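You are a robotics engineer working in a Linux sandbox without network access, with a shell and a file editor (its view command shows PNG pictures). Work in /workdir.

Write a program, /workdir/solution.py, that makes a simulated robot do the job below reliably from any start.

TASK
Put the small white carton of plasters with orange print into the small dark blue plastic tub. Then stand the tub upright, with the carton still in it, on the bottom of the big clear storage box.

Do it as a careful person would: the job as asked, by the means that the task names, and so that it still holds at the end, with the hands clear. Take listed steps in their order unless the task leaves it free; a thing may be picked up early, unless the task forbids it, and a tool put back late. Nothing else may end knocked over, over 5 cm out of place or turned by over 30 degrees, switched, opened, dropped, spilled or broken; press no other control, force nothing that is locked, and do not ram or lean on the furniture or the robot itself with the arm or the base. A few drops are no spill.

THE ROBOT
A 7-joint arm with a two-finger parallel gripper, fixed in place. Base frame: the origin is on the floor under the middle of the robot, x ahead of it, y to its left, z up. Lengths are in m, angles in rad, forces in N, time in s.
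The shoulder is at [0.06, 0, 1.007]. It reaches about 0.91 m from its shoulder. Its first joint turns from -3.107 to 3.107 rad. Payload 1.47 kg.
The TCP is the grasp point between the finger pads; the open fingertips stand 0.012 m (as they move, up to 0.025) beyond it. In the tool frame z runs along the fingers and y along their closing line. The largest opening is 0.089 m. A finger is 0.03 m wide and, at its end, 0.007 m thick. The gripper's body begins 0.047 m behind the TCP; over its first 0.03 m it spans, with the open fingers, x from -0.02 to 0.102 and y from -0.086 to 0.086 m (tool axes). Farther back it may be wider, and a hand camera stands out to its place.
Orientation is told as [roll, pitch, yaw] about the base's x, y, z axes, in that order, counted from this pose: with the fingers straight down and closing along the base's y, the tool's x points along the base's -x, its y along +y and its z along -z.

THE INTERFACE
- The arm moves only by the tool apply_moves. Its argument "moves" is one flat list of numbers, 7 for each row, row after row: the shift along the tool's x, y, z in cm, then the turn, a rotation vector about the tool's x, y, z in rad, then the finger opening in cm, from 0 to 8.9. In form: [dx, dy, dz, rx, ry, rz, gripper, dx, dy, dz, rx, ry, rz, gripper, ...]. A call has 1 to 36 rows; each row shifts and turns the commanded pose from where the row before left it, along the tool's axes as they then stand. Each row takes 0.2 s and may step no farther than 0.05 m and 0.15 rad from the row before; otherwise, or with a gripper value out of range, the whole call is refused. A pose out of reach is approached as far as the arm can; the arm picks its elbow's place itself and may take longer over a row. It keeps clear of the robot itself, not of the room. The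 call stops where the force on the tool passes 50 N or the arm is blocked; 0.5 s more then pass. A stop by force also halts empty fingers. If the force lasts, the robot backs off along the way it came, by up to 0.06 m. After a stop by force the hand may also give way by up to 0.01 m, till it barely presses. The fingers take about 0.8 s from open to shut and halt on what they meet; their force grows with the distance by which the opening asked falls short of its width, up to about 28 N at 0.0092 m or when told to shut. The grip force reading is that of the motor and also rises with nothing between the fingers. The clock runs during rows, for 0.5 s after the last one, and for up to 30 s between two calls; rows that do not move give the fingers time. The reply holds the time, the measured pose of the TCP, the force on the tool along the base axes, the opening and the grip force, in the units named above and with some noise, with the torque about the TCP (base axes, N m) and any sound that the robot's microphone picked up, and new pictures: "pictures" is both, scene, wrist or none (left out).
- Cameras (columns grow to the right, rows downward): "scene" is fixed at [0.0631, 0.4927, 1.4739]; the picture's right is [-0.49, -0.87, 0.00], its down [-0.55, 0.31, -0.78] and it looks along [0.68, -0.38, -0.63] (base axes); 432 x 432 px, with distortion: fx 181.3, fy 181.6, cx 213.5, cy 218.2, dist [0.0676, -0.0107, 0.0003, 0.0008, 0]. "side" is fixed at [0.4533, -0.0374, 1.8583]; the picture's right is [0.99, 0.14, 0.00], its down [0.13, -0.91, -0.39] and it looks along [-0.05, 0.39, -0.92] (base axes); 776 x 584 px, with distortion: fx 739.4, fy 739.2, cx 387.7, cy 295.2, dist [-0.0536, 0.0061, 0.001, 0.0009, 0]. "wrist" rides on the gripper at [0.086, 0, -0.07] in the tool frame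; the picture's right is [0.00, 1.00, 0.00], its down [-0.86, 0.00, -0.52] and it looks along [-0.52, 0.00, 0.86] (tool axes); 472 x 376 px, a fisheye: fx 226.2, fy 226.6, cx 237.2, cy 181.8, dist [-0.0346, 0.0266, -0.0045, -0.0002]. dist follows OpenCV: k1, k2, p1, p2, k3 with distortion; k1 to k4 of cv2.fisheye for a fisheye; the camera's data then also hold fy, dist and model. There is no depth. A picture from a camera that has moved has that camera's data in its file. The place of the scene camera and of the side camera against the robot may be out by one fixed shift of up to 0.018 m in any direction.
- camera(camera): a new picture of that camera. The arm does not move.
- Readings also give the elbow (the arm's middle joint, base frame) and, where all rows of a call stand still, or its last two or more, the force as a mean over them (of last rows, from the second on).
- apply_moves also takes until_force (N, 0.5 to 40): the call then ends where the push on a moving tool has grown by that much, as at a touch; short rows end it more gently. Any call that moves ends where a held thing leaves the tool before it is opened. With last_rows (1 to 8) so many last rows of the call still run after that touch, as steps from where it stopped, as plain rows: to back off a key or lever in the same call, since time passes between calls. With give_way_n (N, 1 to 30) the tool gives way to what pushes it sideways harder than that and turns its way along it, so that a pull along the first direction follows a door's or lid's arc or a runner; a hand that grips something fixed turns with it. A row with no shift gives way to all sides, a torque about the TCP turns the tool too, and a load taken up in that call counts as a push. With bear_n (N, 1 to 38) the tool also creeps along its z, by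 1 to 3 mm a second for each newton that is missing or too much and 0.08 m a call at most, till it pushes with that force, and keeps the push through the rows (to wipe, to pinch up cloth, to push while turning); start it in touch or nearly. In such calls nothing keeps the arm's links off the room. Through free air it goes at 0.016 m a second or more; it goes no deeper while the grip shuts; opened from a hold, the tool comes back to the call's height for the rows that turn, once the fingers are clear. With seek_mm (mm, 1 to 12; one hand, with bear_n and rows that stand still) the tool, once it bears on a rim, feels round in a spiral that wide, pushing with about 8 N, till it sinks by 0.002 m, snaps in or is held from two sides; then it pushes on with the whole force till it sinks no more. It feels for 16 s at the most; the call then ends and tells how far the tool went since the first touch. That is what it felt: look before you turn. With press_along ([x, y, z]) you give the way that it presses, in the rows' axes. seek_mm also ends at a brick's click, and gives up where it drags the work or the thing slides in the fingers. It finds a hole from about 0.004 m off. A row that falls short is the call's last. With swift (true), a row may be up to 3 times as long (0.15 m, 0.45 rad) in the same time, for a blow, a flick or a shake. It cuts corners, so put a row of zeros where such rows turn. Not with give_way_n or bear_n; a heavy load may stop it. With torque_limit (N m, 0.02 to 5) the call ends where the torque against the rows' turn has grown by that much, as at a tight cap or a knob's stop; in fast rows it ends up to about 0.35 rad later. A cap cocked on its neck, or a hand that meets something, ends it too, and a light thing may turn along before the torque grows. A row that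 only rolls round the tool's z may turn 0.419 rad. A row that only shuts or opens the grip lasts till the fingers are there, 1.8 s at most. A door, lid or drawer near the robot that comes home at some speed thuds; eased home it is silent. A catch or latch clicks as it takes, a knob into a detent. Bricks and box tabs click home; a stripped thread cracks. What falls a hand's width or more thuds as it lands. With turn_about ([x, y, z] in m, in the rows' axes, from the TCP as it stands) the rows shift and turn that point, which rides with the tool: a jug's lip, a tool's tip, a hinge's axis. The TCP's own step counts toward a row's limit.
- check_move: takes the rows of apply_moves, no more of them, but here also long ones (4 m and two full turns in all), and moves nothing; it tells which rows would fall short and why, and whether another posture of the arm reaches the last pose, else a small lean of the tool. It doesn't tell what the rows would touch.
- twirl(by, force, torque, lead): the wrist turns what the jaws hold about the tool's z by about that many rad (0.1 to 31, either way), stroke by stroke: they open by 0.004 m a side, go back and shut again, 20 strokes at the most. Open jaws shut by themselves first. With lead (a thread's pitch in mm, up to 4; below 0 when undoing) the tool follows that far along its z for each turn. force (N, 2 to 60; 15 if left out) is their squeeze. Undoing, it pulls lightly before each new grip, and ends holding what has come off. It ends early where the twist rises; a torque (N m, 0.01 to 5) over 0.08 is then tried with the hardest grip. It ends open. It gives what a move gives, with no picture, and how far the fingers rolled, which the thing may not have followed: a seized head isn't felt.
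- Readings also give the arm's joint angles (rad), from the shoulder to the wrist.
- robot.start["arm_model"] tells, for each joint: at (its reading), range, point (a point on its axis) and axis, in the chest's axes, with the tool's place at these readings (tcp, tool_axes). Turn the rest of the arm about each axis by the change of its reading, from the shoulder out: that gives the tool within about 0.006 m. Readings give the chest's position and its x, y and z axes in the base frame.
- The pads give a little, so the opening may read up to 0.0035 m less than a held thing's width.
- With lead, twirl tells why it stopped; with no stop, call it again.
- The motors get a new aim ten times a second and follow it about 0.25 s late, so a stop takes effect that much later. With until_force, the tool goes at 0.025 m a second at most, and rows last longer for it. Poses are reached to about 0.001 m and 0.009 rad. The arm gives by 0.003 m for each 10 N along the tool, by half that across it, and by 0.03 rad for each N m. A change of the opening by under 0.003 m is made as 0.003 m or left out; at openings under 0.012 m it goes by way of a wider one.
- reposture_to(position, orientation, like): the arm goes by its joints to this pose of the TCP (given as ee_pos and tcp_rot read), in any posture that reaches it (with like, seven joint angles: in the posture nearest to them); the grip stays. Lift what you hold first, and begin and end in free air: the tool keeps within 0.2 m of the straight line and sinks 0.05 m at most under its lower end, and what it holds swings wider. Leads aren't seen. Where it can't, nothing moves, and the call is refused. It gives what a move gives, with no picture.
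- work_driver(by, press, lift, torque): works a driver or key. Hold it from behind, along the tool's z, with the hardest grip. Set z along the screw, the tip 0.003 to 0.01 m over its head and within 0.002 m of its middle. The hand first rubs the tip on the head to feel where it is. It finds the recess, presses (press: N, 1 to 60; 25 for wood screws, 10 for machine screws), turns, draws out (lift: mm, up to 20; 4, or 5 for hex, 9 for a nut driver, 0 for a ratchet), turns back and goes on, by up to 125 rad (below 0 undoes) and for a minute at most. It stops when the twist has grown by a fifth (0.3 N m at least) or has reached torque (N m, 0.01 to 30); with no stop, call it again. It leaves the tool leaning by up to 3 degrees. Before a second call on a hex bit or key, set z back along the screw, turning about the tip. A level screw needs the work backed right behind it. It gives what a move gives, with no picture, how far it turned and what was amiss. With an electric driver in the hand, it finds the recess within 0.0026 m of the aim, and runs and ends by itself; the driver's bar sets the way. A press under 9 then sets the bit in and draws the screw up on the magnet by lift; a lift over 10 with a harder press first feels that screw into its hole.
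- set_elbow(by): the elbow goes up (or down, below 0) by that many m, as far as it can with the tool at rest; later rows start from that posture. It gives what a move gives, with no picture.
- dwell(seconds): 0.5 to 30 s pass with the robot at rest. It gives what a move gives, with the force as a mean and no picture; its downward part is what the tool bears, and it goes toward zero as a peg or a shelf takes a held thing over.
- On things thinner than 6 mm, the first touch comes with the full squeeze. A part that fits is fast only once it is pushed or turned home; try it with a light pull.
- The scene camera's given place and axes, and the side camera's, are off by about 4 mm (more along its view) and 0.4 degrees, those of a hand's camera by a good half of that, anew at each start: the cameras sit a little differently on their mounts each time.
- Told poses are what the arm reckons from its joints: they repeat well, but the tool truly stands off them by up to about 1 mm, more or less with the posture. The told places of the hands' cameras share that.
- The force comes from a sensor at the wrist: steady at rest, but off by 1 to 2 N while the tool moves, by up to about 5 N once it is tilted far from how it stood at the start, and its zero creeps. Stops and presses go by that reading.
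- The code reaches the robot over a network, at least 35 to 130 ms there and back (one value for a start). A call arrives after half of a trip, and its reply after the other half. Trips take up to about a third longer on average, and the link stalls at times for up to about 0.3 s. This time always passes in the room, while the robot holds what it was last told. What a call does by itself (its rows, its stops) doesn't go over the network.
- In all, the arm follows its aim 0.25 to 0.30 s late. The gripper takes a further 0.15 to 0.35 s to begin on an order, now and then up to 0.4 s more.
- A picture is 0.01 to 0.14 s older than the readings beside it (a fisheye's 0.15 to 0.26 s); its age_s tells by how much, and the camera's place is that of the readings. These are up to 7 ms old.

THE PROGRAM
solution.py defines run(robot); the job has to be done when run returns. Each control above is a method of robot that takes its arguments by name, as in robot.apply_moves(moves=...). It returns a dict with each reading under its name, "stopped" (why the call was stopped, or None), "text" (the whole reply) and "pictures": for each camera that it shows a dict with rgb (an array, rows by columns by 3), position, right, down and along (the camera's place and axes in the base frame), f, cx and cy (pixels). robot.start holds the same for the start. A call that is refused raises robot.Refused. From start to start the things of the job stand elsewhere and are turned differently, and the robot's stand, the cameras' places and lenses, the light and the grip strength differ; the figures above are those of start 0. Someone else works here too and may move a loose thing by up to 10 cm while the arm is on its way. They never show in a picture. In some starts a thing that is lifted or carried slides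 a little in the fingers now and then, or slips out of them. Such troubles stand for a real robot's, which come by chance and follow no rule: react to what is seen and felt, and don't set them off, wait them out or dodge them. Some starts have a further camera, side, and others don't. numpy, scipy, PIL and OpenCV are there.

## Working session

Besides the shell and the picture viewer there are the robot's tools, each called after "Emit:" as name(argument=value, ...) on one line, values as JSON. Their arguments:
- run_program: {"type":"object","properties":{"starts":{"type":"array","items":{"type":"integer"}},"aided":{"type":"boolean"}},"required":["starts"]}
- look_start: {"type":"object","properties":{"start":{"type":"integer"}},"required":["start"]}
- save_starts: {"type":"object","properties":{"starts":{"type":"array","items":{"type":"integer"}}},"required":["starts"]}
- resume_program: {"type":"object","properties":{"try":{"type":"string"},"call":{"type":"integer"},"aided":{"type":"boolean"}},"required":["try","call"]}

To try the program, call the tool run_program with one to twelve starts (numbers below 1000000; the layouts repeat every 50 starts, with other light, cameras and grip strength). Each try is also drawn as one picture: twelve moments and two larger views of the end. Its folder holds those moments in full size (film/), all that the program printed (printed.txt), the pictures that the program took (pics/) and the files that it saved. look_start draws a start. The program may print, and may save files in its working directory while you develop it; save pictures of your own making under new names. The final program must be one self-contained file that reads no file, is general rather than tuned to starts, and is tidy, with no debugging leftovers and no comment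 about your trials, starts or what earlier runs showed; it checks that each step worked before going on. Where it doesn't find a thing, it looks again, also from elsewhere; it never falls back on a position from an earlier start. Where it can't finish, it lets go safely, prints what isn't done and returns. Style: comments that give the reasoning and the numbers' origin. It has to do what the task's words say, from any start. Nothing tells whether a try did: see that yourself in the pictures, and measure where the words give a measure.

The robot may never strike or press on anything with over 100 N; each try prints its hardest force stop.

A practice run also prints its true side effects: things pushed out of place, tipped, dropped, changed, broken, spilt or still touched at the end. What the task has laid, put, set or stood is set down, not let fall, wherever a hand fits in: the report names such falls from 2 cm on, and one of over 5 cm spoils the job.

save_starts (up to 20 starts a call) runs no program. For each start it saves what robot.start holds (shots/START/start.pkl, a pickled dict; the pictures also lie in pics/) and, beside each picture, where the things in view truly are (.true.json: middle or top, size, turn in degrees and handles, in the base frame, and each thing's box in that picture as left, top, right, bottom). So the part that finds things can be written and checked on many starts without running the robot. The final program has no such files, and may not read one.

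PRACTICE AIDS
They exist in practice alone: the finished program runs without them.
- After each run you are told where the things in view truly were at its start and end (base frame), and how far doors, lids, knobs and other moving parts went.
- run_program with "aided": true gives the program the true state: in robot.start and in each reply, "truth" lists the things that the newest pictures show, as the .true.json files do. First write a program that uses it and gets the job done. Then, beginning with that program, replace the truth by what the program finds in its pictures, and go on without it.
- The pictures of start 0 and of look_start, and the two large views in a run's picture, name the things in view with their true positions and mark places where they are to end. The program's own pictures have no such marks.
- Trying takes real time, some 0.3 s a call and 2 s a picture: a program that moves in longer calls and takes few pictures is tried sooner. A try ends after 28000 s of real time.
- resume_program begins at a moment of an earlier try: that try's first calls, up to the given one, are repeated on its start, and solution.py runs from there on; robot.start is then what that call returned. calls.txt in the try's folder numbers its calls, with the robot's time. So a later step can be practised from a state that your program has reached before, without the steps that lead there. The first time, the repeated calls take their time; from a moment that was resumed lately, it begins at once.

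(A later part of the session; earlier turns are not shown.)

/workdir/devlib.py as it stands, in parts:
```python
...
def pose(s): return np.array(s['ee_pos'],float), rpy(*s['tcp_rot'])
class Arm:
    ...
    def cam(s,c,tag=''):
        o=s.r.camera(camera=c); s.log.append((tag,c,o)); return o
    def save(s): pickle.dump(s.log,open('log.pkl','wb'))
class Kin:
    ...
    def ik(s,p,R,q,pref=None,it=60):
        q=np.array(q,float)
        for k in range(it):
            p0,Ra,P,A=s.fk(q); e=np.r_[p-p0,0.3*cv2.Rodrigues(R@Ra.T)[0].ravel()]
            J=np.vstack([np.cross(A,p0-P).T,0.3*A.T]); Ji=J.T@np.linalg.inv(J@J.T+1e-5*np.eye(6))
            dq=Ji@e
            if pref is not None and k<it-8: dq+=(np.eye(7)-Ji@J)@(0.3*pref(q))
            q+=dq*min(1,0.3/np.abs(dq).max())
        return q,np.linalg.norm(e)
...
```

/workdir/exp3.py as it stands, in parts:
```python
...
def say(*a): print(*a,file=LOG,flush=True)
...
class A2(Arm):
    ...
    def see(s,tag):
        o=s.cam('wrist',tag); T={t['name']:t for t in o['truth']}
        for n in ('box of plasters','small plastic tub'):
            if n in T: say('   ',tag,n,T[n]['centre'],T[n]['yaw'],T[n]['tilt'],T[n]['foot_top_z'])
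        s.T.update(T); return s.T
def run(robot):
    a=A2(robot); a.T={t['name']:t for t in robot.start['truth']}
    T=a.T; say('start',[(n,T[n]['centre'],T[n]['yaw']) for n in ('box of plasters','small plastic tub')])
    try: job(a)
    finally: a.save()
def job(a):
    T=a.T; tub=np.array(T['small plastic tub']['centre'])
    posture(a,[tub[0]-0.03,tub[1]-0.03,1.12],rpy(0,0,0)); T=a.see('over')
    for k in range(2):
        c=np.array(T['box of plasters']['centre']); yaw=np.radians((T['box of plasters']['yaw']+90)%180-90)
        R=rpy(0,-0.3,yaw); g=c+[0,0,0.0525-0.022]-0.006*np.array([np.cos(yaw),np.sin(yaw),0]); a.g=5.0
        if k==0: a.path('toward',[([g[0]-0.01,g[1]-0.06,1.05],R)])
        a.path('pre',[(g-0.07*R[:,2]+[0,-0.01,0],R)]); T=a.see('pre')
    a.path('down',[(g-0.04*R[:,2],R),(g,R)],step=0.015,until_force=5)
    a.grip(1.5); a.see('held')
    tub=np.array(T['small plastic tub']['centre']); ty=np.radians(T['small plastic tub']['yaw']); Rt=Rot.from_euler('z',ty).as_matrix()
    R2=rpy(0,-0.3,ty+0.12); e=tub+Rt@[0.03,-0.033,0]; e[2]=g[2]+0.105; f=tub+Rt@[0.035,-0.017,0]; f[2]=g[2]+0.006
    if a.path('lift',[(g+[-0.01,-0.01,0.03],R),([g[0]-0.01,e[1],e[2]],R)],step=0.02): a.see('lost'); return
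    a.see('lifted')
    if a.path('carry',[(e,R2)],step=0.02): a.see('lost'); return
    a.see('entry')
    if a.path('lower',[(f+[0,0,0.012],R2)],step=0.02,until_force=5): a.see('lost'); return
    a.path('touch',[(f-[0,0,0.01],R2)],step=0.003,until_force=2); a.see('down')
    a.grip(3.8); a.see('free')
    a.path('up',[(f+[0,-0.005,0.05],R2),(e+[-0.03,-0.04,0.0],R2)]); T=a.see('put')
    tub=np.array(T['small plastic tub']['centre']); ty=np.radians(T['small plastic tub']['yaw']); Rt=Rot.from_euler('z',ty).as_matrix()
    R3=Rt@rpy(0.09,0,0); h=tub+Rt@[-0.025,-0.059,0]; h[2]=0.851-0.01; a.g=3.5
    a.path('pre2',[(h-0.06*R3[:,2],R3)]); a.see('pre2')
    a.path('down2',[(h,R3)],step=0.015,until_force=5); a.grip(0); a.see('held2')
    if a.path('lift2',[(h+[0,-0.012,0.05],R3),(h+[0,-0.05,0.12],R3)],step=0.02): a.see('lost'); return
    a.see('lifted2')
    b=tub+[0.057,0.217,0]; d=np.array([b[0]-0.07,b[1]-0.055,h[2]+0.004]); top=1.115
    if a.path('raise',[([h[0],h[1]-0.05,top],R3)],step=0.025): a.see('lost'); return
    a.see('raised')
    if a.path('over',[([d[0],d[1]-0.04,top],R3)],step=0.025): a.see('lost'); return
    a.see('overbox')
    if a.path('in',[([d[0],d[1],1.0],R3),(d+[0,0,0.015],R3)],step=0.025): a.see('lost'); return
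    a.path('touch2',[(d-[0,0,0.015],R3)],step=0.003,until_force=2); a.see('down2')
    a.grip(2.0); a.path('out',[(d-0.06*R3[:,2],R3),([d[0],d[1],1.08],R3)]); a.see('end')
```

```bash
cd /workdir; python3 - <<'E'
s=open('exp3.py').read()
s=s.replace("    finally: a.save()","""    finally:
        p,R=pose(a.s); a.r.dwell(seconds=2); a.cam('side','fin') if 'side' in robot.start['pictures'] else 0
        o=a.log[-1][2]; say('FIN',[(t['name'],t.get('centre'),t.get('yaw'),t.get('tilt'),t.get('foot_top_z')) for t in o['truth'] if t['name'] in('box of plasters','small plastic tub')])
        a.cam('scene','fin'); a.save()""")
for t in ["a.see('held')","a.see('free')","a.see('pre2')","a.see('held2')","a.see('end')","a.see('raised')"]: s=s.replace(t,"pass")
open('exp3.py','w').write(s)
E
sed -i 's|0.3/np.abs(dq).max())|0.3/(np.abs(dq).max()+1e-12))|' devlib.py; cat devlib.py exp3.py > solution.py
cat > summ.py <<'E'
import re,glob,sys
for d in sorted(glob.glob(f'/workdir/runs/{sys.argv[1]}_*')):
    L=open(d+'/log.txt').read().split('\n'); print(d.split('/')[-1],L[0][27:49],end=' ')
    p=None
    for l in L:
        m=re.search(r'ee_pos: (\[.*?\])',l)
        if m: p=eval(m.group(1))
        if 'STOP: ' in l and 'STOP: None' not in l and not (l.startswith('touch') and 'as was asked' in l): print('\n  !!',re.sub(r'joint angles[^|]*','',l)[:520])
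        if l.startswith('FIN') and not any(x.startswith('out ') for x in L): print('\n  ',l)
        m=re.match(r'\s+(\w+) (box of plasters|small plastic tub) (\[.*?\]) (\S+) (\d+)',l)
        if m:
            c=eval(m.group(3))
            if m.group(2)[0]=='b' and m.group(1) in('pre',): print(c[:2],end='')
            if m.group(2)[0]=='b' and m.group(1) in('held','lifted','entry','down') or m.group(2)[0]=='s' and m.group(1) in('held2','lifted2','raised','overbox','down2'): print(' %d/%s'%(1000*(p[2]-c[2]),m.group(5)),end='')
    print()
E
```

```text
(no output)
```

Emit:
run_program(starts=[52,56,57,102,106,107,152,156,157,202,206,207], aided=true)

```text
start 52: the program ran to its end; ended at 57 s after 35 calls; force stops 0; side effects: none; picture: runs/007_start52/film.png
truly, at the start (base frame, m): box of plasters middle [0.367, 0.217, 0.812], turned 172.0 degrees; small plastic tub middle [0.54, 0.232, 0.805], turned -4.0 degrees; storage box top [0.597, 0.449, 0.764], turned -1.0 degrees; face mask middle [0.427, -0.007, 0.782], its own corners [[0.51, -0.016, 0.782], [0.403, -0.091, 0.779], [0.358, 0.058, 0.779], [0.493, 0.027, 0.785]], 100% lying open; face mask middle [0.458, 0.015, 0.775], its own corners [[0.397, -0.019, 0.771], [0.534, -0.027, 0.768], [0.48, 0.105, 0.786], [0.381, 0.013, 0.772]], 100% lying open; face mask middle [0.389, 0.106, 0.774], its own corners [[0.314, 0.105, 0.761], [0.429, 0.18, 0.772], [0.458, 0.041, 0.788], [0.324, 0.08, 0.764]], 100% lying open; face mask middle [0.356, 0.003, 0.761], its own corners [[0.293, -0.021, 0.751], [0.412, -0.065, 0.765], [0.391, 0.089, 0.764], [0.287, 0.009, 0.734]], 100% lying open; face mask middle [0.471, 0.12, 0.772], its own corners [[0.535, 0.16, 0.762], [0.402,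 0.172, 0.761], [0.454, 0.026, 0.772], [0.541, 0.142, 0.782]], 100% lying open; face mask middle [0.545, 0.021, 0.78], its own corners [[0.538, 0.089, 0.778], [0.619, -0.023, 0.778], [0.477, -0.043, 0.774], [0.518, 0.09, 0.782]], 100% lying open; face mask middle [0.498, 0.093, 0.763], its own corners [[0.501, 0.169, 0.761], [0.581, 0.064, 0.761], [0.43, 0.026, 0.766], [0.472, 0.166, 0.761]], 100% lying open; face mask middle [0.527, 0.077, 0.771], its own corners [[0.454, 0.068, 0.767], [0.57, 0.152, 0.779], [0.593, 0.011, 0.766], [0.46, 0.044, 0.767]], 100% lying open; face mask middle [0.579, 0.024, 0.776], its own corners [[0.513, 0.058, 0.786], [0.566, -0.061, 0.761], [0.67, 0.051, 0.786], [0.523, 0.079, 0.782]], 100% lying open; face mask middle [0.665, 0.07, 0.796], its own corners [[0.743, 0.043, 0.794], [0.624, -0.004, 0.781], [0.61, 0.149, 0.807], [0.735, 0.078, 0.797]], 100% lying open; face mask middle [0.557, 0.071, 0.765], its own corners [[0.536, -0.001, 0.764], [0.64, 0.089, 0.765], [0.513, 0.155, 0.762], [0.511, 0.013, 0.766]], 100% lying open; face mask middle [0.674, -0.011, 0.794], its own corners [[0.732, 0.02, 0.796], [0.676, -0.092, 0.768], [0.584, 0.012, 0.801], [0.715, 0.058, 0.798]], 100% lying open; face mask middle [0.681, 0.02, 0.771], its own corners [[0.688, -0.058, 0.761], [0.603, 0.055, 0.775], [0.741, 0.092, 0.782], [0.726, -0.044, 0.762]], 100% lying open
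truly, at the end (base frame, m): box of plasters middle [0.596, 0.433, 0.819], turned -177.0 degrees; small plastic tub middle [0.556, 0.452, 0.809], turned -4.0 degrees; storage box top [0.597, 0.449, 0.764], turned -1.0 degrees; left box latch middle [0.35, 0.452, 0.972], turned to 150.1 degrees (shut 0.0, open 150.0); storage box middle [0.597, 0.449, 0.882], turned -1.0 degrees; right box latch middle [0.837, 0.446, 0.968], turned to 176.0 degrees (shut 0.0, open 150.0); storage box lid middle [0.601, 0.703, 0.907], turned -1.0 degrees; face mask middle [0.73, 0.199, 0.787], its own corners [[0.787, 0.152, 0.78], [0.725, 0.283, 0.804], [0.643, 0.167, 0.787], [0.78, 0.143, 0.782]], 100% lying open; face mask middle [0.704, 0.197, 0.762], its own corners [[0.649, 0.143, 0.761], [0.671, 0.279, 0.765], [0.798, 0.19, 0.762], [0.68, 0.122, 0.761]], 100% lying open; face mask middle [0.737, 0.22, 0.802], its own corners [[0.666, 0.251, 0.8], [0.747, 0.135, 0.811], [0.826, 0.253, 0.789], [0.69, 0.276, 0.803]], 100% lying open; face mask middle [0.778, 0.212, 0.776], its own corners [[0.788, 0.142, 0.781], [0.693, 0.232, 0.788], [0.836, 0.284, 0.761], [0.811, 0.143, 0.779]], 100% lying open; face mask middle [0.679, 0.15, 0.767], its own corners [[0.633, 0.088, 0.767], [0.768, 0.138, 0.765], [0.649, 0.238, 0.766], [0.615, 0.102, 0.77]], 100% lying open; face mask middle [0.703, 0.162, 0.794], its own corners [[0.702, 0.235, 0.799], [0.619, 0.138, 0.797], [0.768, 0.093, 0.793], [0.724, 0.235, 0.796]], 100% lying open; face mask middle [0.389, 0.106, 0.774], its own corners [[0.314, 0.105, 0.761], [0.429, 0.18, 0.772], [0.458, 0.041, 0.788], [0.324, 0.08, 0.764]], 100% lying open; power strip middle [0.823, 0.406, 0.773], turned -5.0 degrees; face mask middle [0.72, 0.188, 0.773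], its own corners [[0.748, 0.26, 0.768], [0.784, 0.126, 0.767], [0.632, 0.157, 0.779], [0.718, 0.264, 0.769]], 100% lying open
truly, parts that move: left box latch turns from 0 (shut) to 150 (open) degrees: 150.1 at the start, 150.1 to 150.1 on the way, 150.1 at the end; right box latch turns from 0 (shut) to 150 (open) degrees: 176 at the start, 176 to 176 on the way, 176 at the end; power strip switch turns from -12 (shut) to 12 (open) degrees: -12 at the start, -12 to -12 on the way, -12 at the end

start 56: the program ran to its end; ended at 57 s after 35 calls; force stops 0; side effects: none; picture: runs/007_start56/film.png
truly, at the start (base frame, m): box of plasters middle [0.262, 0.286, 0.812], turned 4.0 degrees; small plastic tub middle [0.44, 0.282, 0.805], turned -4.0 degrees; storage box top [0.497, 0.499, 0.764], turned -1.0 degrees; face mask middle [0.358, 0.065, 0.775], its own corners [[0.297, 0.031, 0.771], [0.434, 0.023, 0.768], [0.38, 0.155, 0.786], [0.281, 0.063, 0.772]], 100% lying open; face mask middle [0.445, 0.071, 0.78], its own corners [[0.438, 0.139, 0.778], [0.519, 0.027, 0.778], [0.377, 0.007, 0.774], [0.418, 0.14, 0.782]], 100% lying open; face mask middle [0.327, 0.043, 0.782], its own corners [[0.41, 0.034, 0.782], [0.303, -0.041, 0.779], [0.258, 0.108, 0.779], [0.393, 0.077, 0.785]], 100% lying open; face mask middle [0.479, 0.074, 0.776], its own corners [[0.413, 0.108, 0.786], [0.466, -0.011, 0.761], [0.57, 0.101, 0.786], [0.423, 0.129, 0.782]], 100% lying open; face mask middle [0.398, 0.143, 0.763], its own corners [[0.401, 0.219, 0.761], [0.481, 0.114, 0.761], [0.33, 0.076, 0.766], [0.372, 0.216, 0.761]], 100% lying open; face mask middle [0.574, 0.039, 0.794], its own corners [[0.632, 0.07, 0.796], [0.576, -0.042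, 0.768], [0.484, 0.062, 0.801], [0.615, 0.108, 0.798]], 100% lying open; face mask middle [0.256, 0.053, 0.761], its own corners [[0.193, 0.029, 0.751], [0.312, -0.015, 0.765], [0.291, 0.139, 0.764], [0.187, 0.059, 0.734]], 100% lying open; face mask middle [0.565, 0.12, 0.796], its own corners [[0.643, 0.093, 0.794], [0.524, 0.046, 0.781], [0.51, 0.199, 0.807], [0.635, 0.128, 0.797]], 100% lying open; face mask middle [0.427, 0.127, 0.771], its own corners [[0.354, 0.118, 0.767], [0.47, 0.202, 0.779], [0.493, 0.061, 0.766], [0.36, 0.094, 0.767]], 100% lying open; face mask middle [0.289, 0.156, 0.774], its own corners [[0.214, 0.155, 0.761], [0.329, 0.23, 0.772], [0.358, 0.091, 0.788], [0.224, 0.13, 0.764]], 100% lying open; face mask middle [0.371, 0.17, 0.772], its own corners [[0.435, 0.21, 0.762], [0.302, 0.222, 0.761], [0.354, 0.076, 0.772], [0.441, 0.192, 0.782]], 100% lying open; face mask middle [0.457, 0.121, 0.765], its own corners [[0.436, 0.049, 0.764], [0.54, 0.139, 0.765], [0.413, 0.205, 0.762], [0.411, 0.063, 0.766]], 100% lying open; face mask middle [0.569, 0.039, 0.781], its own corners [[0.514, 0.088, 0.793], [0.55, -0.042, 0.763], [0.661, 0.045, 0.779], [0.545, 0.102, 0.8]], 100% lying open
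truly, at the end (base frame, m): box of plasters middle [0.495, 0.484, 0.819], turned 3.0 degrees; small plastic tub middle [0.456, 0.503, 0.809], turned -4.0 degrees; storage box top [0.497, 0.499, 0.764], turned -1.0 degrees; left box latch middle [0.25, 0.502, 0.972], turned to 150.1 degrees (shut 0.0, open 150.0); storage box middle [0.497, 0.499, 0.882], turned -1.0 degrees; right box latch middle [0.737, 0.496, 0.968], turned to 176.0 degrees (shut 0.0, open 150.0); storage box lid middle [0.501, 0.753, 0.907], turned -1.0 degrees; face mask middle [0.63, 0.249, 0.787], its own corners [[0.687, 0.202, 0.78], [0.625, 0.333, 0.804], [0.543, 0.217, 0.787], [0.68, 0.193, 0.782]], 100% lying open; face mask middle [0.604, 0.247, 0.762], its own corners [[0.549, 0.193, 0.761], [0.571, 0.329, 0.765], [0.698, 0.24, 0.762], [0.58, 0.172, 0.761]], 100% lying open; face mask middle [0.637, 0.27, 0.802], its own corners [[0.566, 0.301, 0.8], [0.647, 0.185, 0.811], [0.726, 0.303, 0.789], [0.59, 0.326, 0.803]], 100% lying open; face mask middle [0.678, 0.262, 0.776], its own corners [[0.688, 0.192, 0.781], [0.593, 0.282, 0.788], [0.736, 0.334, 0.761], [0.711, 0.193, 0.779]], 100% lying open; face mask middle [0.579, 0.2, 0.767], its own corners [[0.533, 0.138, 0.767], [0.668, 0.188, 0.765], [0.549, 0.288, 0.766], [0.515, 0.152, 0.77]], 100% lying open; face mask middle [0.692, 0.269, 0.768], its own corners [[0.764, 0.254, 0.761], [0.668, 0.351, 0.766], [0.612, 0.22, 0.781], [0.751, 0.221, 0.765]], 100% lying open; face mask middle [0.603, 0.212, 0.794], its own corners [[0.602, 0.285, 0.799], [0.519, 0.188, 0.797], [0.668, 0.143, 0.793], [0.624, 0.285, 0.796]], 100% lying open; power strip middle [0.723, 0.456, 0.773], turned -5.0 degrees; face mask middle [0.289, 0.156, 0.774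], its own corners [[0.214, 0.155, 0.761], [0.329, 0.23, 0.772], [0.358, 0.091, 0.788], [0.224, 0.13, 0.764]], 100% lying open
truly, parts that move: left box latch turns from 0 (shut) to 150 (open) degrees: 150.1 at the start, 150.1 to 150.1 on the way, 150.1 at the end; right box latch turns from 0 (shut) to 150 (open) degrees: 176 at the start, 176 to 176 on the way, 176 at the end; power strip switch turns from -12 (shut) to 12 (open) degrees: -12 at the start, -12 to -12 on the way, -12 at the end

start 57: the program ran to its end; ended at 58 s after 35 calls; force stops 0; side effects: none; picture: runs/007_start57/film.png
truly, at the start (base frame, m): box of plasters middle [0.293, 0.232, 0.812], turned 177.0 degrees; small plastic tub middle [0.49, 0.232, 0.805], turned -4.0 degrees; storage box top [0.547, 0.449, 0.764], turned -1.0 degrees; face mask middle [0.339, 0.106, 0.774], its own corners [[0.264, 0.105, 0.761], [0.379, 0.18, 0.772], [0.408, 0.041, 0.788], [0.274, 0.08, 0.764]], 100% lying open; face mask middle [0.421, 0.12, 0.772], its own corners [[0.485, 0.16, 0.762], [0.352, 0.172, 0.761], [0.404, 0.026, 0.772], [0.491, 0.142, 0.782]], 100% lying open; face mask middle [0.408, 0.015, 0.775], its own corners [[0.347, -0.019, 0.771], [0.484, -0.027, 0.768], [0.43, 0.105, 0.786], [0.331, 0.013, 0.772]], 100% lying open; face mask middle [0.377, -0.007, 0.782], its own corners [[0.46, -0.016, 0.782], [0.353, -0.091, 0.779], [0.308, 0.058, 0.779], [0.443, 0.027, 0.785]], 100% lying open; face mask middle [0.448, 0.093, 0.763], its own corners [[0.451, 0.169, 0.761], [0.531, 0.064, 0.761], [0.38, 0.026, 0.766], [0.422, 0.166, 0.761]], 100% lying open; left box latch middle [0.3, 0.452, 0.972], turned to 150.1 degrees (shut 0.0, open 150.0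); face mask middle [0.477, 0.077, 0.771], its own corners [[0.404, 0.068, 0.767], [0.52, 0.152, 0.779], [0.543, 0.011, 0.766], [0.41, 0.044, 0.767]], 100% lying open; face mask middle [0.306, 0.003, 0.761], its own corners [[0.243, -0.021, 0.751], [0.362, -0.065, 0.765], [0.341, 0.089, 0.764], [0.237, 0.009, 0.734]], 100% lying open; face mask middle [0.507, 0.071, 0.765], its own corners [[0.486, -0.001, 0.764], [0.59, 0.089, 0.765], [0.463, 0.155, 0.762], [0.461, 0.013, 0.766]], 100% lying open; face mask middle [0.495, 0.021, 0.78], its own corners [[0.488, 0.089, 0.778], [0.569, -0.023, 0.778], [0.427, -0.043, 0.774], [0.468, 0.09, 0.782]], 100% lying open; face mask middle [0.615, 0.07, 0.796], its own corners [[0.693, 0.043, 0.794], [0.574, -0.004, 0.781], [0.56, 0.149, 0.807], [0.685, 0.078, 0.797]], 100% lying open; face mask middle [0.529, 0.024, 0.776], its own corners [[0.463, 0.058, 0.786], [0.516, -0.061, 0.761], [0.62, 0.051, 0.786], [0.473, 0.079, 0.782]], 100% lying open; face mask middle [0.636, 0.113, 0.776], its own corners [[0.69, 0.166, 0.779], [0.554, 0.133, 0.777], [0.64, 0.018, 0.767], [0.698, 0.141, 0.781]], 100% lying open
truly, at the end (base frame, m): box of plasters middle [0.548, 0.434, 0.819], turned -177.0 degrees; small plastic tub middle [0.507, 0.452, 0.809], turned -4.0 degrees; left box latch middle [0.3, 0.452, 0.972], turned to 150.1 degrees (shut 0.0, open 150.0); storage box middle [0.547, 0.449, 0.882], turned -1.0 degrees; right box latch middle [0.787, 0.446, 0.968], turned to 176.0 degrees (shut 0.0, open 150.0); storage box lid middle [0.551, 0.703, 0.907], turned -1.0 degrees; face mask middle [0.68, 0.199, 0.787], its own corners [[0.737, 0.152, 0.78], [0.675, 0.283, 0.804], [0.593, 0.167, 0.787], [0.73, 0.143, 0.782]],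 100% lying open; face mask middle [0.654, 0.197, 0.762], its own corners [[0.599, 0.143, 0.761], [0.621, 0.279, 0.765], [0.748, 0.19, 0.762], [0.63, 0.122, 0.761]], 100% lying open; face mask middle [0.687, 0.22, 0.802], its own corners [[0.616, 0.251, 0.8], [0.697, 0.135, 0.811], [0.776, 0.253, 0.789], [0.64, 0.276, 0.803]], 100% lying open; face mask middle [0.728, 0.212, 0.776], its own corners [[0.738, 0.142, 0.781], [0.643, 0.232, 0.788], [0.786, 0.284, 0.761], [0.761, 0.143, 0.779]], 100% lying open; face mask middle [0.629, 0.15, 0.767], its own corners [[0.583, 0.088, 0.767], [0.718, 0.138, 0.765], [0.599, 0.238, 0.766], [0.565, 0.102, 0.77]], 100% lying open; face mask middle [0.653, 0.162, 0.794], its own corners [[0.652, 0.235, 0.799], [0.569, 0.138, 0.797], [0.718, 0.093, 0.793], [0.674, 0.235, 0.796]], 100% lying open; face mask middle [0.339, 0.106, 0.774], its own corners [[0.264, 0.105, 0.761], [0.379, 0.18, 0.772], [0.408, 0.041, 0.788], [0.274, 0.08, 0.764]], 100% lying open; power strip middle [0.773, 0.406, 0.773], turned -5.0 degrees; face mask middle [0.67, 0.188, 0.773], its own corners [[0.698, 0.26, 0.768], [0.734, 0.126, 0.767], [0.582, 0.157, 0.779], [0.668, 0.264, 0.769]], 100% lying open; face mask middle [0.421, 0.12, 0.772], its own corners [[0.485, 0.16, 0.762], [0.352, 0.172, 0.761], [0.404, 0.026, 0.772], [0.491, 0.142, 0.782]], 100% lying open
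truly, parts that move: left box latch turns from 0 (shut) to 150 (open) degrees: 150.1 at the start, 150.1 to 150.1 on the way, 150.1 at the end; right box latch turns from 0 (shut) to 150 (open) degrees: 176 at the start, 176 to 176 on the way, 176 at the end; power strip switch turns from -12 (shut) to 12 (open) degrees: -12 at the start, -12 to -12 on the way, -12 at the end

start 102: the program ran to its end; ended at 56 s after 35 calls; force stops 0; side effects: none; picture: runs/007_start102/film.png
truly, at the start (base frame, m): box of plasters middle [0.367, 0.217, 0.812], turned 172.0 degrees; small plastic tub middle [0.54, 0.232, 0.805], turned -4.0 degrees; storage box top [0.597, 0.449, 0.764], turned -1.0 degrees; left box latch middle [0.35, 0.452, 0.972], turned to 150.1 degrees (shut 0.0, open 150.0); storage box middle [0.597, 0.449, 0.882], turned -1.0 degrees; face mask middle [0.389, 0.106, 0.774], its own corners [[0.314, 0.105, 0.761], [0.429, 0.18, 0.772], [0.458, 0.041, 0.788], [0.324, 0.08, 0.764]], 100% lying open; face mask middle [0.471, 0.12, 0.772], its own corners [[0.535, 0.16, 0.762], [0.402, 0.172, 0.761], [0.454, 0.026, 0.772], [0.541, 0.142, 0.782]], 100% lying open; face mask middle [0.527, 0.077, 0.771], its own corners [[0.454, 0.068, 0.767], [0.57, 0.152, 0.779], [0.593, 0.011, 0.766], [0.46, 0.044, 0.767]], 100% lying open; face mask middle [0.557, 0.071, 0.765], its own corners [[0.536, -0.001, 0.764], [0.64, 0.089, 0.765], [0.513, 0.155, 0.762], [0.511, 0.013, 0.766]], 100% lying open; face mask middle [0.498, 0.093, 0.763], its own corners [[0.501, 0.169, 0.761], [0.581, 0.064, 0.761], [0.43, 0.026, 0.766], [0.472, 0.166, 0.761]], 100% lying open; face mask middle [0.73, 0.199, 0.787], its own corners [[0.787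, 0.152, 0.78], [0.725, 0.283, 0.804], [0.643, 0.167, 0.787], [0.78, 0.143, 0.782]], 100% lying open; storage box lid middle [0.601, 0.703, 0.907], turned -1.0 degrees; face mask middle [0.458, 0.015, 0.775], its own corners [[0.397, -0.019, 0.771], [0.534, -0.027, 0.768], [0.48, 0.105, 0.786], [0.381, 0.013, 0.772]], 100% lying open
truly, at the end (base frame, m): box of plasters middle [0.594, 0.434, 0.819], turned -177.0 degrees; small plastic tub middle [0.554, 0.454, 0.809], turned -4.0 degrees; left box latch middle [0.35, 0.452, 0.972], turned to 150.1 degrees (shut 0.0, open 150.0); storage box middle [0.597, 0.449, 0.882], turned -1.0 degrees; right box latch middle [0.837, 0.446, 0.968], turned to 176.0 degrees (shut 0.0, open 150.0); storage box lid middle [0.601, 0.703, 0.907], turned -1.0 degrees; face mask middle [0.73, 0.199, 0.787], its own corners [[0.787, 0.152, 0.78], [0.725, 0.283, 0.804], [0.643, 0.167, 0.787], [0.78, 0.143, 0.782]], 100% lying open; face mask middle [0.704, 0.197, 0.762], its own corners [[0.649, 0.143, 0.761], [0.671, 0.279, 0.765], [0.798, 0.19, 0.762], [0.68, 0.122, 0.761]], 100% lying open; face mask middle [0.737, 0.22, 0.802], its own corners [[0.666, 0.251, 0.8], [0.747, 0.135, 0.811], [0.826, 0.253, 0.789], [0.69, 0.276, 0.803]], 100% lying open; power strip switch middle [0.818, 0.346, 0.787], turned to -12.0 degrees (shut -12.0, open 12.0); face mask middle [0.778, 0.212, 0.776], its own corners [[0.788, 0.142, 0.781], [0.693, 0.232, 0.788], [0.836, 0.284, 0.761], [0.811, 0.143, 0.779]], 100% lying open; face mask middle [0.679, 0.15, 0.767], its own corners [[0.633, 0.088, 0.767], [0.768, 0.138, 0.765], [0.649, 0.238, 0.766], [0.615, 0.102, 0.77]], 100% lying open; face mask middle [0.792, 0.219, 0.768], its own corners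 [[0.864, 0.204, 0.761], [0.768, 0.301, 0.766], [0.712, 0.17, 0.781], [0.851, 0.171, 0.765]], 100% lying open; face mask middle [0.703, 0.162, 0.794], its own corners [[0.702, 0.235, 0.799], [0.619, 0.138, 0.797], [0.768, 0.093, 0.793], [0.724, 0.235, 0.796]], 100% lying open; power strip middle [0.823, 0.406, 0.773], turned -5.0 degrees; face mask middle [0.389, 0.106, 0.774], its own corners [[0.314, 0.105, 0.761], [0.429, 0.18, 0.772], [0.458, 0.041, 0.788], [0.324, 0.08, 0.764]], 100% lying open
truly, parts that move: left box latch turns from 0 (shut) to 150 (open) degrees: 150.1 at the start, 150.1 to 150.1 on the way, 150.1 at the end; right box latch turns from 0 (shut) to 150 (open) degrees: 176 at the start, 176 to 176 on the way, 176 at the end; power strip switch turns from -12 (shut) to 12 (open) degrees: -12 at the start, -12 to -12 on the way, -12 at the end

start 106: the program ran to its end; ended at 60 s after 35 calls; force stops 0; side effects: none; picture: runs/007_start106/film.png
truly, at the start (base frame, m): box of plasters middle [0.262, 0.286, 0.812], turned 4.0 degrees; small plastic tub middle [0.44, 0.282, 0.805], turned -4.0 degrees; storage box top [0.497, 0.499, 0.764], turned -1.0 degrees; face mask middle [0.358, 0.065, 0.775], its own corners [[0.297, 0.031, 0.771], [0.434, 0.023, 0.768], [0.38, 0.155, 0.786], [0.281, 0.063, 0.772]], 100% lying open; face mask middle [0.327, 0.043, 0.782], its own corners [[0.41, 0.034, 0.782], [0.303, -0.041, 0.779], [0.258, 0.108, 0.779], [0.393, 0.077, 0.785]], 100% lying open; face mask middle [0.445, 0.071, 0.78], its own corners [[0.438, 0.139, 0.778], [0.519, 0.027, 0.778], [0.377, 0.007, 0.774], [0.418, 0.14, 0.782]], 100% lying open; face mask middle [0.289, 0.156, 0.774], its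 own corners [[0.214, 0.155, 0.761], [0.329, 0.23, 0.772], [0.358, 0.091, 0.788], [0.224, 0.13, 0.764]], 100% lying open; face mask middle [0.398, 0.143, 0.763], its own corners [[0.401, 0.219, 0.761], [0.481, 0.114, 0.761], [0.33, 0.076, 0.766], [0.372, 0.216, 0.761]], 100% lying open; face mask middle [0.371, 0.17, 0.772], its own corners [[0.435, 0.21, 0.762], [0.302, 0.222, 0.761], [0.354, 0.076, 0.772], [0.441, 0.192, 0.782]], 100% lying open; face mask middle [0.256, 0.053, 0.761], its own corners [[0.193, 0.029, 0.751], [0.312, -0.015, 0.765], [0.291, 0.139, 0.764], [0.187, 0.059, 0.734]], 100% lying open; face mask middle [0.427, 0.127, 0.771], its own corners [[0.354, 0.118, 0.767], [0.47, 0.202, 0.779], [0.493, 0.061, 0.766], [0.36, 0.094, 0.767]], 100% lying open; face mask middle [0.565, 0.12, 0.796], its own corners [[0.643, 0.093, 0.794], [0.524, 0.046, 0.781], [0.51, 0.199, 0.807], [0.635, 0.128, 0.797]], 100% lying open; face mask middle [0.479, 0.074, 0.776], its own corners [[0.413, 0.108, 0.786], [0.466, -0.011, 0.761], [0.57, 0.101, 0.786], [0.423, 0.129, 0.782]], 100% lying open; face mask middle [0.574, 0.039, 0.794], its own corners [[0.632, 0.07, 0.796], [0.576, -0.042, 0.768], [0.484, 0.062, 0.801], [0.615, 0.108, 0.798]], 100% lying open; face mask middle [0.457, 0.121, 0.765], its own corners [[0.436, 0.049, 0.764], [0.54, 0.139, 0.765], [0.413, 0.205, 0.762], [0.411, 0.063, 0.766]], 100% lying open; face mask middle [0.581, 0.07, 0.771], its own corners [[0.588, -0.008, 0.761], [0.503, 0.105, 0.775], [0.641, 0.142, 0.782], [0.626, 0.006, 0.762]], 100% lying open
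truly, at the end (base frame, m): box of plasters middle [0.496, 0.484, 0.819], turned 2.0 degrees; small plastic tub middle [0.456, 0.503, 0.809], turned -4.0 degrees; storage box top [0.497, 0.499, 0.764], turned -1.0 degrees; left box latch middle [0.25, 0.502, 0.972], turned to 150.1 degrees (shut 0.0, open 150.0); storage box middle [0.497, 0.499, 0.882], turned -1.0 degrees; right box latch middle [0.737, 0.496, 0.968], turned to 176.0 degrees (shut 0.0, open 150.0); storage box lid middle [0.501, 0.753, 0.907], turned -1.0 degrees; face mask middle [0.63, 0.249, 0.787], its own corners [[0.687, 0.202, 0.78], [0.625, 0.333, 0.804], [0.543, 0.217, 0.787], [0.68, 0.193, 0.782]], 100% lying open; face mask middle [0.604, 0.247, 0.762], its own corners [[0.549, 0.193, 0.761], [0.571, 0.329, 0.765], [0.698, 0.24, 0.762], [0.58, 0.172, 0.761]], 100% lying open; face mask middle [0.637, 0.27, 0.802], its own corners [[0.566, 0.301, 0.8], [0.647, 0.185, 0.811], [0.726, 0.303, 0.789], [0.59, 0.326, 0.803]], 100% lying open; power strip switch middle [0.718, 0.396, 0.787], turned to -12.0 degrees (shut -12.0, open 12.0); face mask middle [0.678, 0.262, 0.776], its own corners [[0.688, 0.192, 0.781], [0.593, 0.282, 0.788], [0.736, 0.334, 0.761], [0.711, 0.193, 0.779]], 100% lying open; face mask middle [0.579, 0.2, 0.767], its own corners [[0.533, 0.138, 0.767], [0.668, 0.188, 0.765], [0.549, 0.288, 0.766], [0.515, 0.152, 0.77]], 100% lying open; face mask middle [0.603, 0.212, 0.794], its own corners [[0.602, 0.285, 0.799], [0.519, 0.188, 0.797], [0.668, 0.143, 0.793], [0.624, 0.285, 0.796]], 100% lying open; face mask middle [0.692, 0.269, 0.768], its own corners [[0.764, 0.254, 0.761], [0.668, 0.351, 0.766], [0.612, 0.22, 0.781], [0.751, 0.221, 0.765]], 100% lying open; face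 mask middle [0.289, 0.156, 0.774], its own corners [[0.214, 0.155, 0.761], [0.329, 0.23, 0.772], [0.358, 0.091, 0.788], [0.224, 0.13, 0.764]], 100% lying open
truly, parts that move: left box latch turns from 0 (shut) to 150 (open) degrees: 150.1 at the start, 150.1 to 150.1 on the way, 150.1 at the end; right box latch turns from 0 (shut) to 150 (open) degrees: 176 at the start, 176 to 176 on the way, 176 at the end; power strip switch turns from -12 (shut) to 12 (open) degrees: -12 at the start, -12 to -12 on the way, -12 at the end

start 107: the program ran to its end; ended at 60 s after 35 calls; force stops 0; side effects: none; picture: runs/007_start107/film.png
truly, at the start (base frame, m): box of plasters middle [0.293, 0.232, 0.812], turned 177.0 degrees; small plastic tub middle [0.49, 0.232, 0.805], turned -4.0 degrees; storage box top [0.547, 0.449, 0.764], turned -1.0 degrees; face mask middle [0.408, 0.015, 0.775], its own corners [[0.347, -0.019, 0.771], [0.484, -0.027, 0.768], [0.43, 0.105, 0.786], [0.331, 0.013, 0.772]], 100% lying open; face mask middle [0.339, 0.106, 0.774], its own corners [[0.264, 0.105, 0.761], [0.379, 0.18, 0.772], [0.408, 0.041, 0.788], [0.274, 0.08, 0.764]], 100% lying open; face mask middle [0.377, -0.007, 0.782], its own corners [[0.46, -0.016, 0.782], [0.353, -0.091, 0.779], [0.308, 0.058, 0.779], [0.443, 0.027, 0.785]], 100% lying open; face mask middle [0.421, 0.12, 0.772], its own corners [[0.485, 0.16, 0.762], [0.352, 0.172, 0.761], [0.404, 0.026, 0.772], [0.491, 0.142, 0.782]], 100% lying open; face mask middle [0.495, 0.021, 0.78], its own corners [[0.488, 0.089, 0.778], [0.569, -0.023, 0.778], [0.427, -0.043, 0.774], [0.468, 0.09, 0.782]], 100% lying open; face mask middle [0.448, 0.093, 0.763], its own corners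 [[0.451, 0.169, 0.761], [0.531, 0.064, 0.761], [0.38, 0.026, 0.766], [0.422, 0.166, 0.761]], 100% lying open; face mask middle [0.477, 0.077, 0.771], its own corners [[0.404, 0.068, 0.767], [0.52, 0.152, 0.779], [0.543, 0.011, 0.766], [0.41, 0.044, 0.767]], 100% lying open; face mask middle [0.615, 0.07, 0.796], its own corners [[0.693, 0.043, 0.794], [0.574, -0.004, 0.781], [0.56, 0.149, 0.807], [0.685, 0.078, 0.797]], 100% lying open; face mask middle [0.306, 0.003, 0.761], its own corners [[0.243, -0.021, 0.751], [0.362, -0.065, 0.765], [0.341, 0.089, 0.764], [0.237, 0.009, 0.734]], 100% lying open; face mask middle [0.507, 0.071, 0.765], its own corners [[0.486, -0.001, 0.764], [0.59, 0.089, 0.765], [0.463, 0.155, 0.762], [0.461, 0.013, 0.766]], 100% lying open; face mask middle [0.529, 0.024, 0.776], its own corners [[0.463, 0.058, 0.786], [0.516, -0.061, 0.761], [0.62, 0.051, 0.786], [0.473, 0.079, 0.782]], 100% lying open; face mask middle [0.624, -0.011, 0.794], its own corners [[0.682, 0.02, 0.796], [0.626, -0.092, 0.768], [0.534, 0.012, 0.801], [0.665, 0.058, 0.798]], 100% lying open; face mask middle [0.636, 0.113, 0.776], its own corners [[0.69, 0.166, 0.779], [0.554, 0.133, 0.777], [0.64, 0.018, 0.767], [0.698, 0.141, 0.781]], 100% lying open
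truly, at the end (base frame, m): box of plasters middle [0.546, 0.436, 0.819], turned -175.0 degrees; small plastic tub middle [0.506, 0.454, 0.809], turned -4.0 degrees; left box latch middle [0.3, 0.452, 0.972], turned to 150.1 degrees (shut 0.0, open 150.0); storage box middle [0.547, 0.449, 0.882], turned -1.0 degrees; right box latch middle [0.787, 0.446, 0.968], turned to 176.0 degrees (shut 0.0, open 150.0); storage box lid middle [0.551, 0.703, 0.907], turned -1.0 degrees; face mask middle [0.68, 0.199, 0.787], its own corners [[0.737, 0.152, 0.78], [0.675, 0.283, 0.804], [0.593, 0.167, 0.787], [0.73, 0.143, 0.782]], 100% lying open; face mask middle [0.654, 0.197, 0.762], its own corners [[0.599, 0.143, 0.761], [0.621, 0.279, 0.765], [0.748, 0.19, 0.762], [0.63, 0.122, 0.761]], 100% lying open; face mask middle [0.687, 0.22, 0.802], its own corners [[0.616, 0.251, 0.8], [0.697, 0.135, 0.811], [0.776, 0.253, 0.789], [0.64, 0.276, 0.803]], 100% lying open; power strip switch middle [0.768, 0.346, 0.787], turned to -12.0 degrees (shut -12.0, open 12.0); face mask middle [0.728, 0.212, 0.776], its own corners [[0.738, 0.142, 0.781], [0.643, 0.232, 0.788], [0.786, 0.284, 0.761], [0.761, 0.143, 0.779]], 100% lying open; face mask middle [0.629, 0.15, 0.767], its own corners [[0.583, 0.088, 0.767], [0.718, 0.138, 0.765], [0.599, 0.238, 0.766], [0.565, 0.102, 0.77]], 100% lying open; face mask middle [0.742, 0.219, 0.768], its own corners [[0.814, 0.204, 0.761], [0.718, 0.301, 0.766], [0.662, 0.17, 0.781], [0.801, 0.171, 0.765]], 100% lying open; face mask middle [0.653, 0.162, 0.794], its own corners [[0.652, 0.235, 0.799], [0.569, 0.138, 0.797], [0.718, 0.093, 0.793], [0.674, 0.235, 0.796]], 100% lying open; power strip middle [0.773, 0.406, 0.773], turned -5.0 degrees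; face mask middle [0.339, 0.106, 0.774], its own corners [[0.264, 0.105, 0.761], [0.379, 0.18, 0.772], [0.408, 0.041, 0.788], [0.274, 0.08, 0.764]], 100% lying open
truly, parts that move: left box latch turns from 0 (shut) to 150 (open) degrees: 150.1 at the start, 150.1 to 150.1 on the way, 150.1 at the end; right box latch turns from 0 (shut) to 150 (open) degrees: 176 at the start, 176 to 176 on the way, 176 at the end; power strip switch turns from -12 (shut) to 12 (open) degrees: -12 at the start, -12 to -12 on the way, -12 at the end

start 152: the program ran to its end; ended at 62 s after 35 calls; force stops 0; side effects: none; picture: runs/007_start152/film.png
truly, at the start (base frame, m): box of plasters middle [0.367, 0.217, 0.812], turned 172.0 degrees; small plastic tub middle [0.54, 0.232, 0.805], turned -4.0 degrees; storage box top [0.597, 0.449, 0.764], turned -1.0 degrees; face mask middle [0.427, -0.007, 0.782], its own corners [[0.51, -0.016, 0.782], [0.403, -0.091, 0.779], [0.358, 0.058, 0.779], [0.493, 0.027, 0.785]], 100% lying open; face mask middle [0.458, 0.015, 0.775], its own corners [[0.397, -0.019, 0.771], [0.534, -0.027, 0.768], [0.48, 0.105, 0.786], [0.381, 0.013, 0.772]], 100% lying open; face mask middle [0.356, 0.003, 0.761], its own corners [[0.293, -0.021, 0.751], [0.412, -0.065, 0.765], [0.391, 0.089, 0.764], [0.287, 0.009, 0.734]], 100% lying open; face mask middle [0.389, 0.106, 0.774], its own corners [[0.314, 0.105, 0.761], [0.429, 0.18, 0.772], [0.458, 0.041, 0.788], [0.324, 0.08, 0.764]], 100% lying open; face mask middle [0.545, 0.021, 0.78], its own corners [[0.538, 0.089, 0.778], [0.619, -0.023, 0.778], [0.477, -0.043, 0.774], [0.518, 0.09, 0.782]], 100% lying open; face mask middle [0.471, 0.12, 0.772], its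 own corners [[0.535, 0.16, 0.762], [0.402, 0.172, 0.761], [0.454, 0.026, 0.772], [0.541, 0.142, 0.782]], 100% lying open; face mask middle [0.498, 0.093, 0.763], its own corners [[0.501, 0.169, 0.761], [0.581, 0.064, 0.761], [0.43, 0.026, 0.766], [0.472, 0.166, 0.761]], 100% lying open; face mask middle [0.527, 0.077, 0.771], its own corners [[0.454, 0.068, 0.767], [0.57, 0.152, 0.779], [0.593, 0.011, 0.766], [0.46, 0.044, 0.767]], 100% lying open; face mask middle [0.579, 0.024, 0.776], its own corners [[0.513, 0.058, 0.786], [0.566, -0.061, 0.761], [0.67, 0.051, 0.786], [0.523, 0.079, 0.782]], 100% lying open; face mask middle [0.665, 0.07, 0.796], its own corners [[0.743, 0.043, 0.794], [0.624, -0.004, 0.781], [0.61, 0.149, 0.807], [0.735, 0.078, 0.797]], 100% lying open; face mask middle [0.674, -0.011, 0.794], its own corners [[0.732, 0.02, 0.796], [0.676, -0.092, 0.768], [0.584, 0.012, 0.801], [0.715, 0.058, 0.798]], 100% lying open; face mask middle [0.557, 0.071, 0.765], its own corners [[0.536, -0.001, 0.764], [0.64, 0.089, 0.765], [0.513, 0.155, 0.762], [0.511, 0.013, 0.766]], 100% lying open
truly, at the end (base frame, m): box of plasters middle [0.596, 0.434, 0.819], turned -177.0 degrees; small plastic tub middle [0.556, 0.453, 0.809], turned -4.0 degrees; left box latch middle [0.35, 0.452, 0.972], turned to 150.1 degrees (shut 0.0, open 150.0); storage box middle [0.597, 0.449, 0.882], turned -1.0 degrees; right box latch middle [0.837, 0.446, 0.968], turned to 176.0 degrees (shut 0.0, open 150.0); storage box lid middle [0.601, 0.703, 0.907], turned -1.0 degrees; face mask middle [0.73, 0.199, 0.787], its own corners [[0.787, 0.152, 0.78], [0.725, 0.283, 0.804], [0.643, 0.167, 0.787], [0.78, 0.143, 0.782]], 100% lying open; face mask middle [0.704, 0.197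, 0.762], its own corners [[0.649, 0.143, 0.761], [0.671, 0.279, 0.765], [0.798, 0.19, 0.762], [0.68, 0.122, 0.761]], 100% lying open; face mask middle [0.737, 0.22, 0.802], its own corners [[0.666, 0.251, 0.8], [0.747, 0.135, 0.811], [0.826, 0.253, 0.789], [0.69, 0.276, 0.803]], 100% lying open; power strip switch middle [0.818, 0.346, 0.787], turned to -12.0 degrees (shut -12.0, open 12.0); face mask middle [0.778, 0.212, 0.776], its own corners [[0.788, 0.142, 0.781], [0.693, 0.232, 0.788], [0.836, 0.284, 0.761], [0.811, 0.143, 0.779]], 100% lying open; face mask middle [0.679, 0.15, 0.767], its own corners [[0.633, 0.088, 0.767], [0.768, 0.138, 0.765], [0.649, 0.238, 0.766], [0.615, 0.102, 0.77]], 100% lying open; face mask middle [0.792, 0.219, 0.768], its own corners [[0.864, 0.204, 0.761], [0.768, 0.301, 0.766], [0.712, 0.17, 0.781], [0.851, 0.171, 0.765]], 100% lying open; face mask middle [0.703, 0.162, 0.794], its own corners [[0.702, 0.235, 0.799], [0.619, 0.138, 0.797], [0.768, 0.093, 0.793], [0.724, 0.235, 0.796]], 100% lying open; power strip middle [0.823, 0.406, 0.773], turned -5.0 degrees; face mask middle [0.389, 0.106, 0.774], its own corners [[0.314, 0.105, 0.761], [0.429, 0.18, 0.772], [0.458, 0.041, 0.788], [0.324, 0.08, 0.764]], 100% lying open
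truly, parts that move: left box latch turns from 0 (shut) to 150 (open) degrees: 150.1 at the start, 150.1 to 150.1 on the way, 150.1 at the end; right box latch turns from 0 (shut) to 150 (open) degrees: 176 at the start, 176 to 176 on the way, 176 at the end; power strip switch turns from -12 (shut) to 12 (open) degrees: -12 at the start, -12 to -12 on the way, -12 at the end

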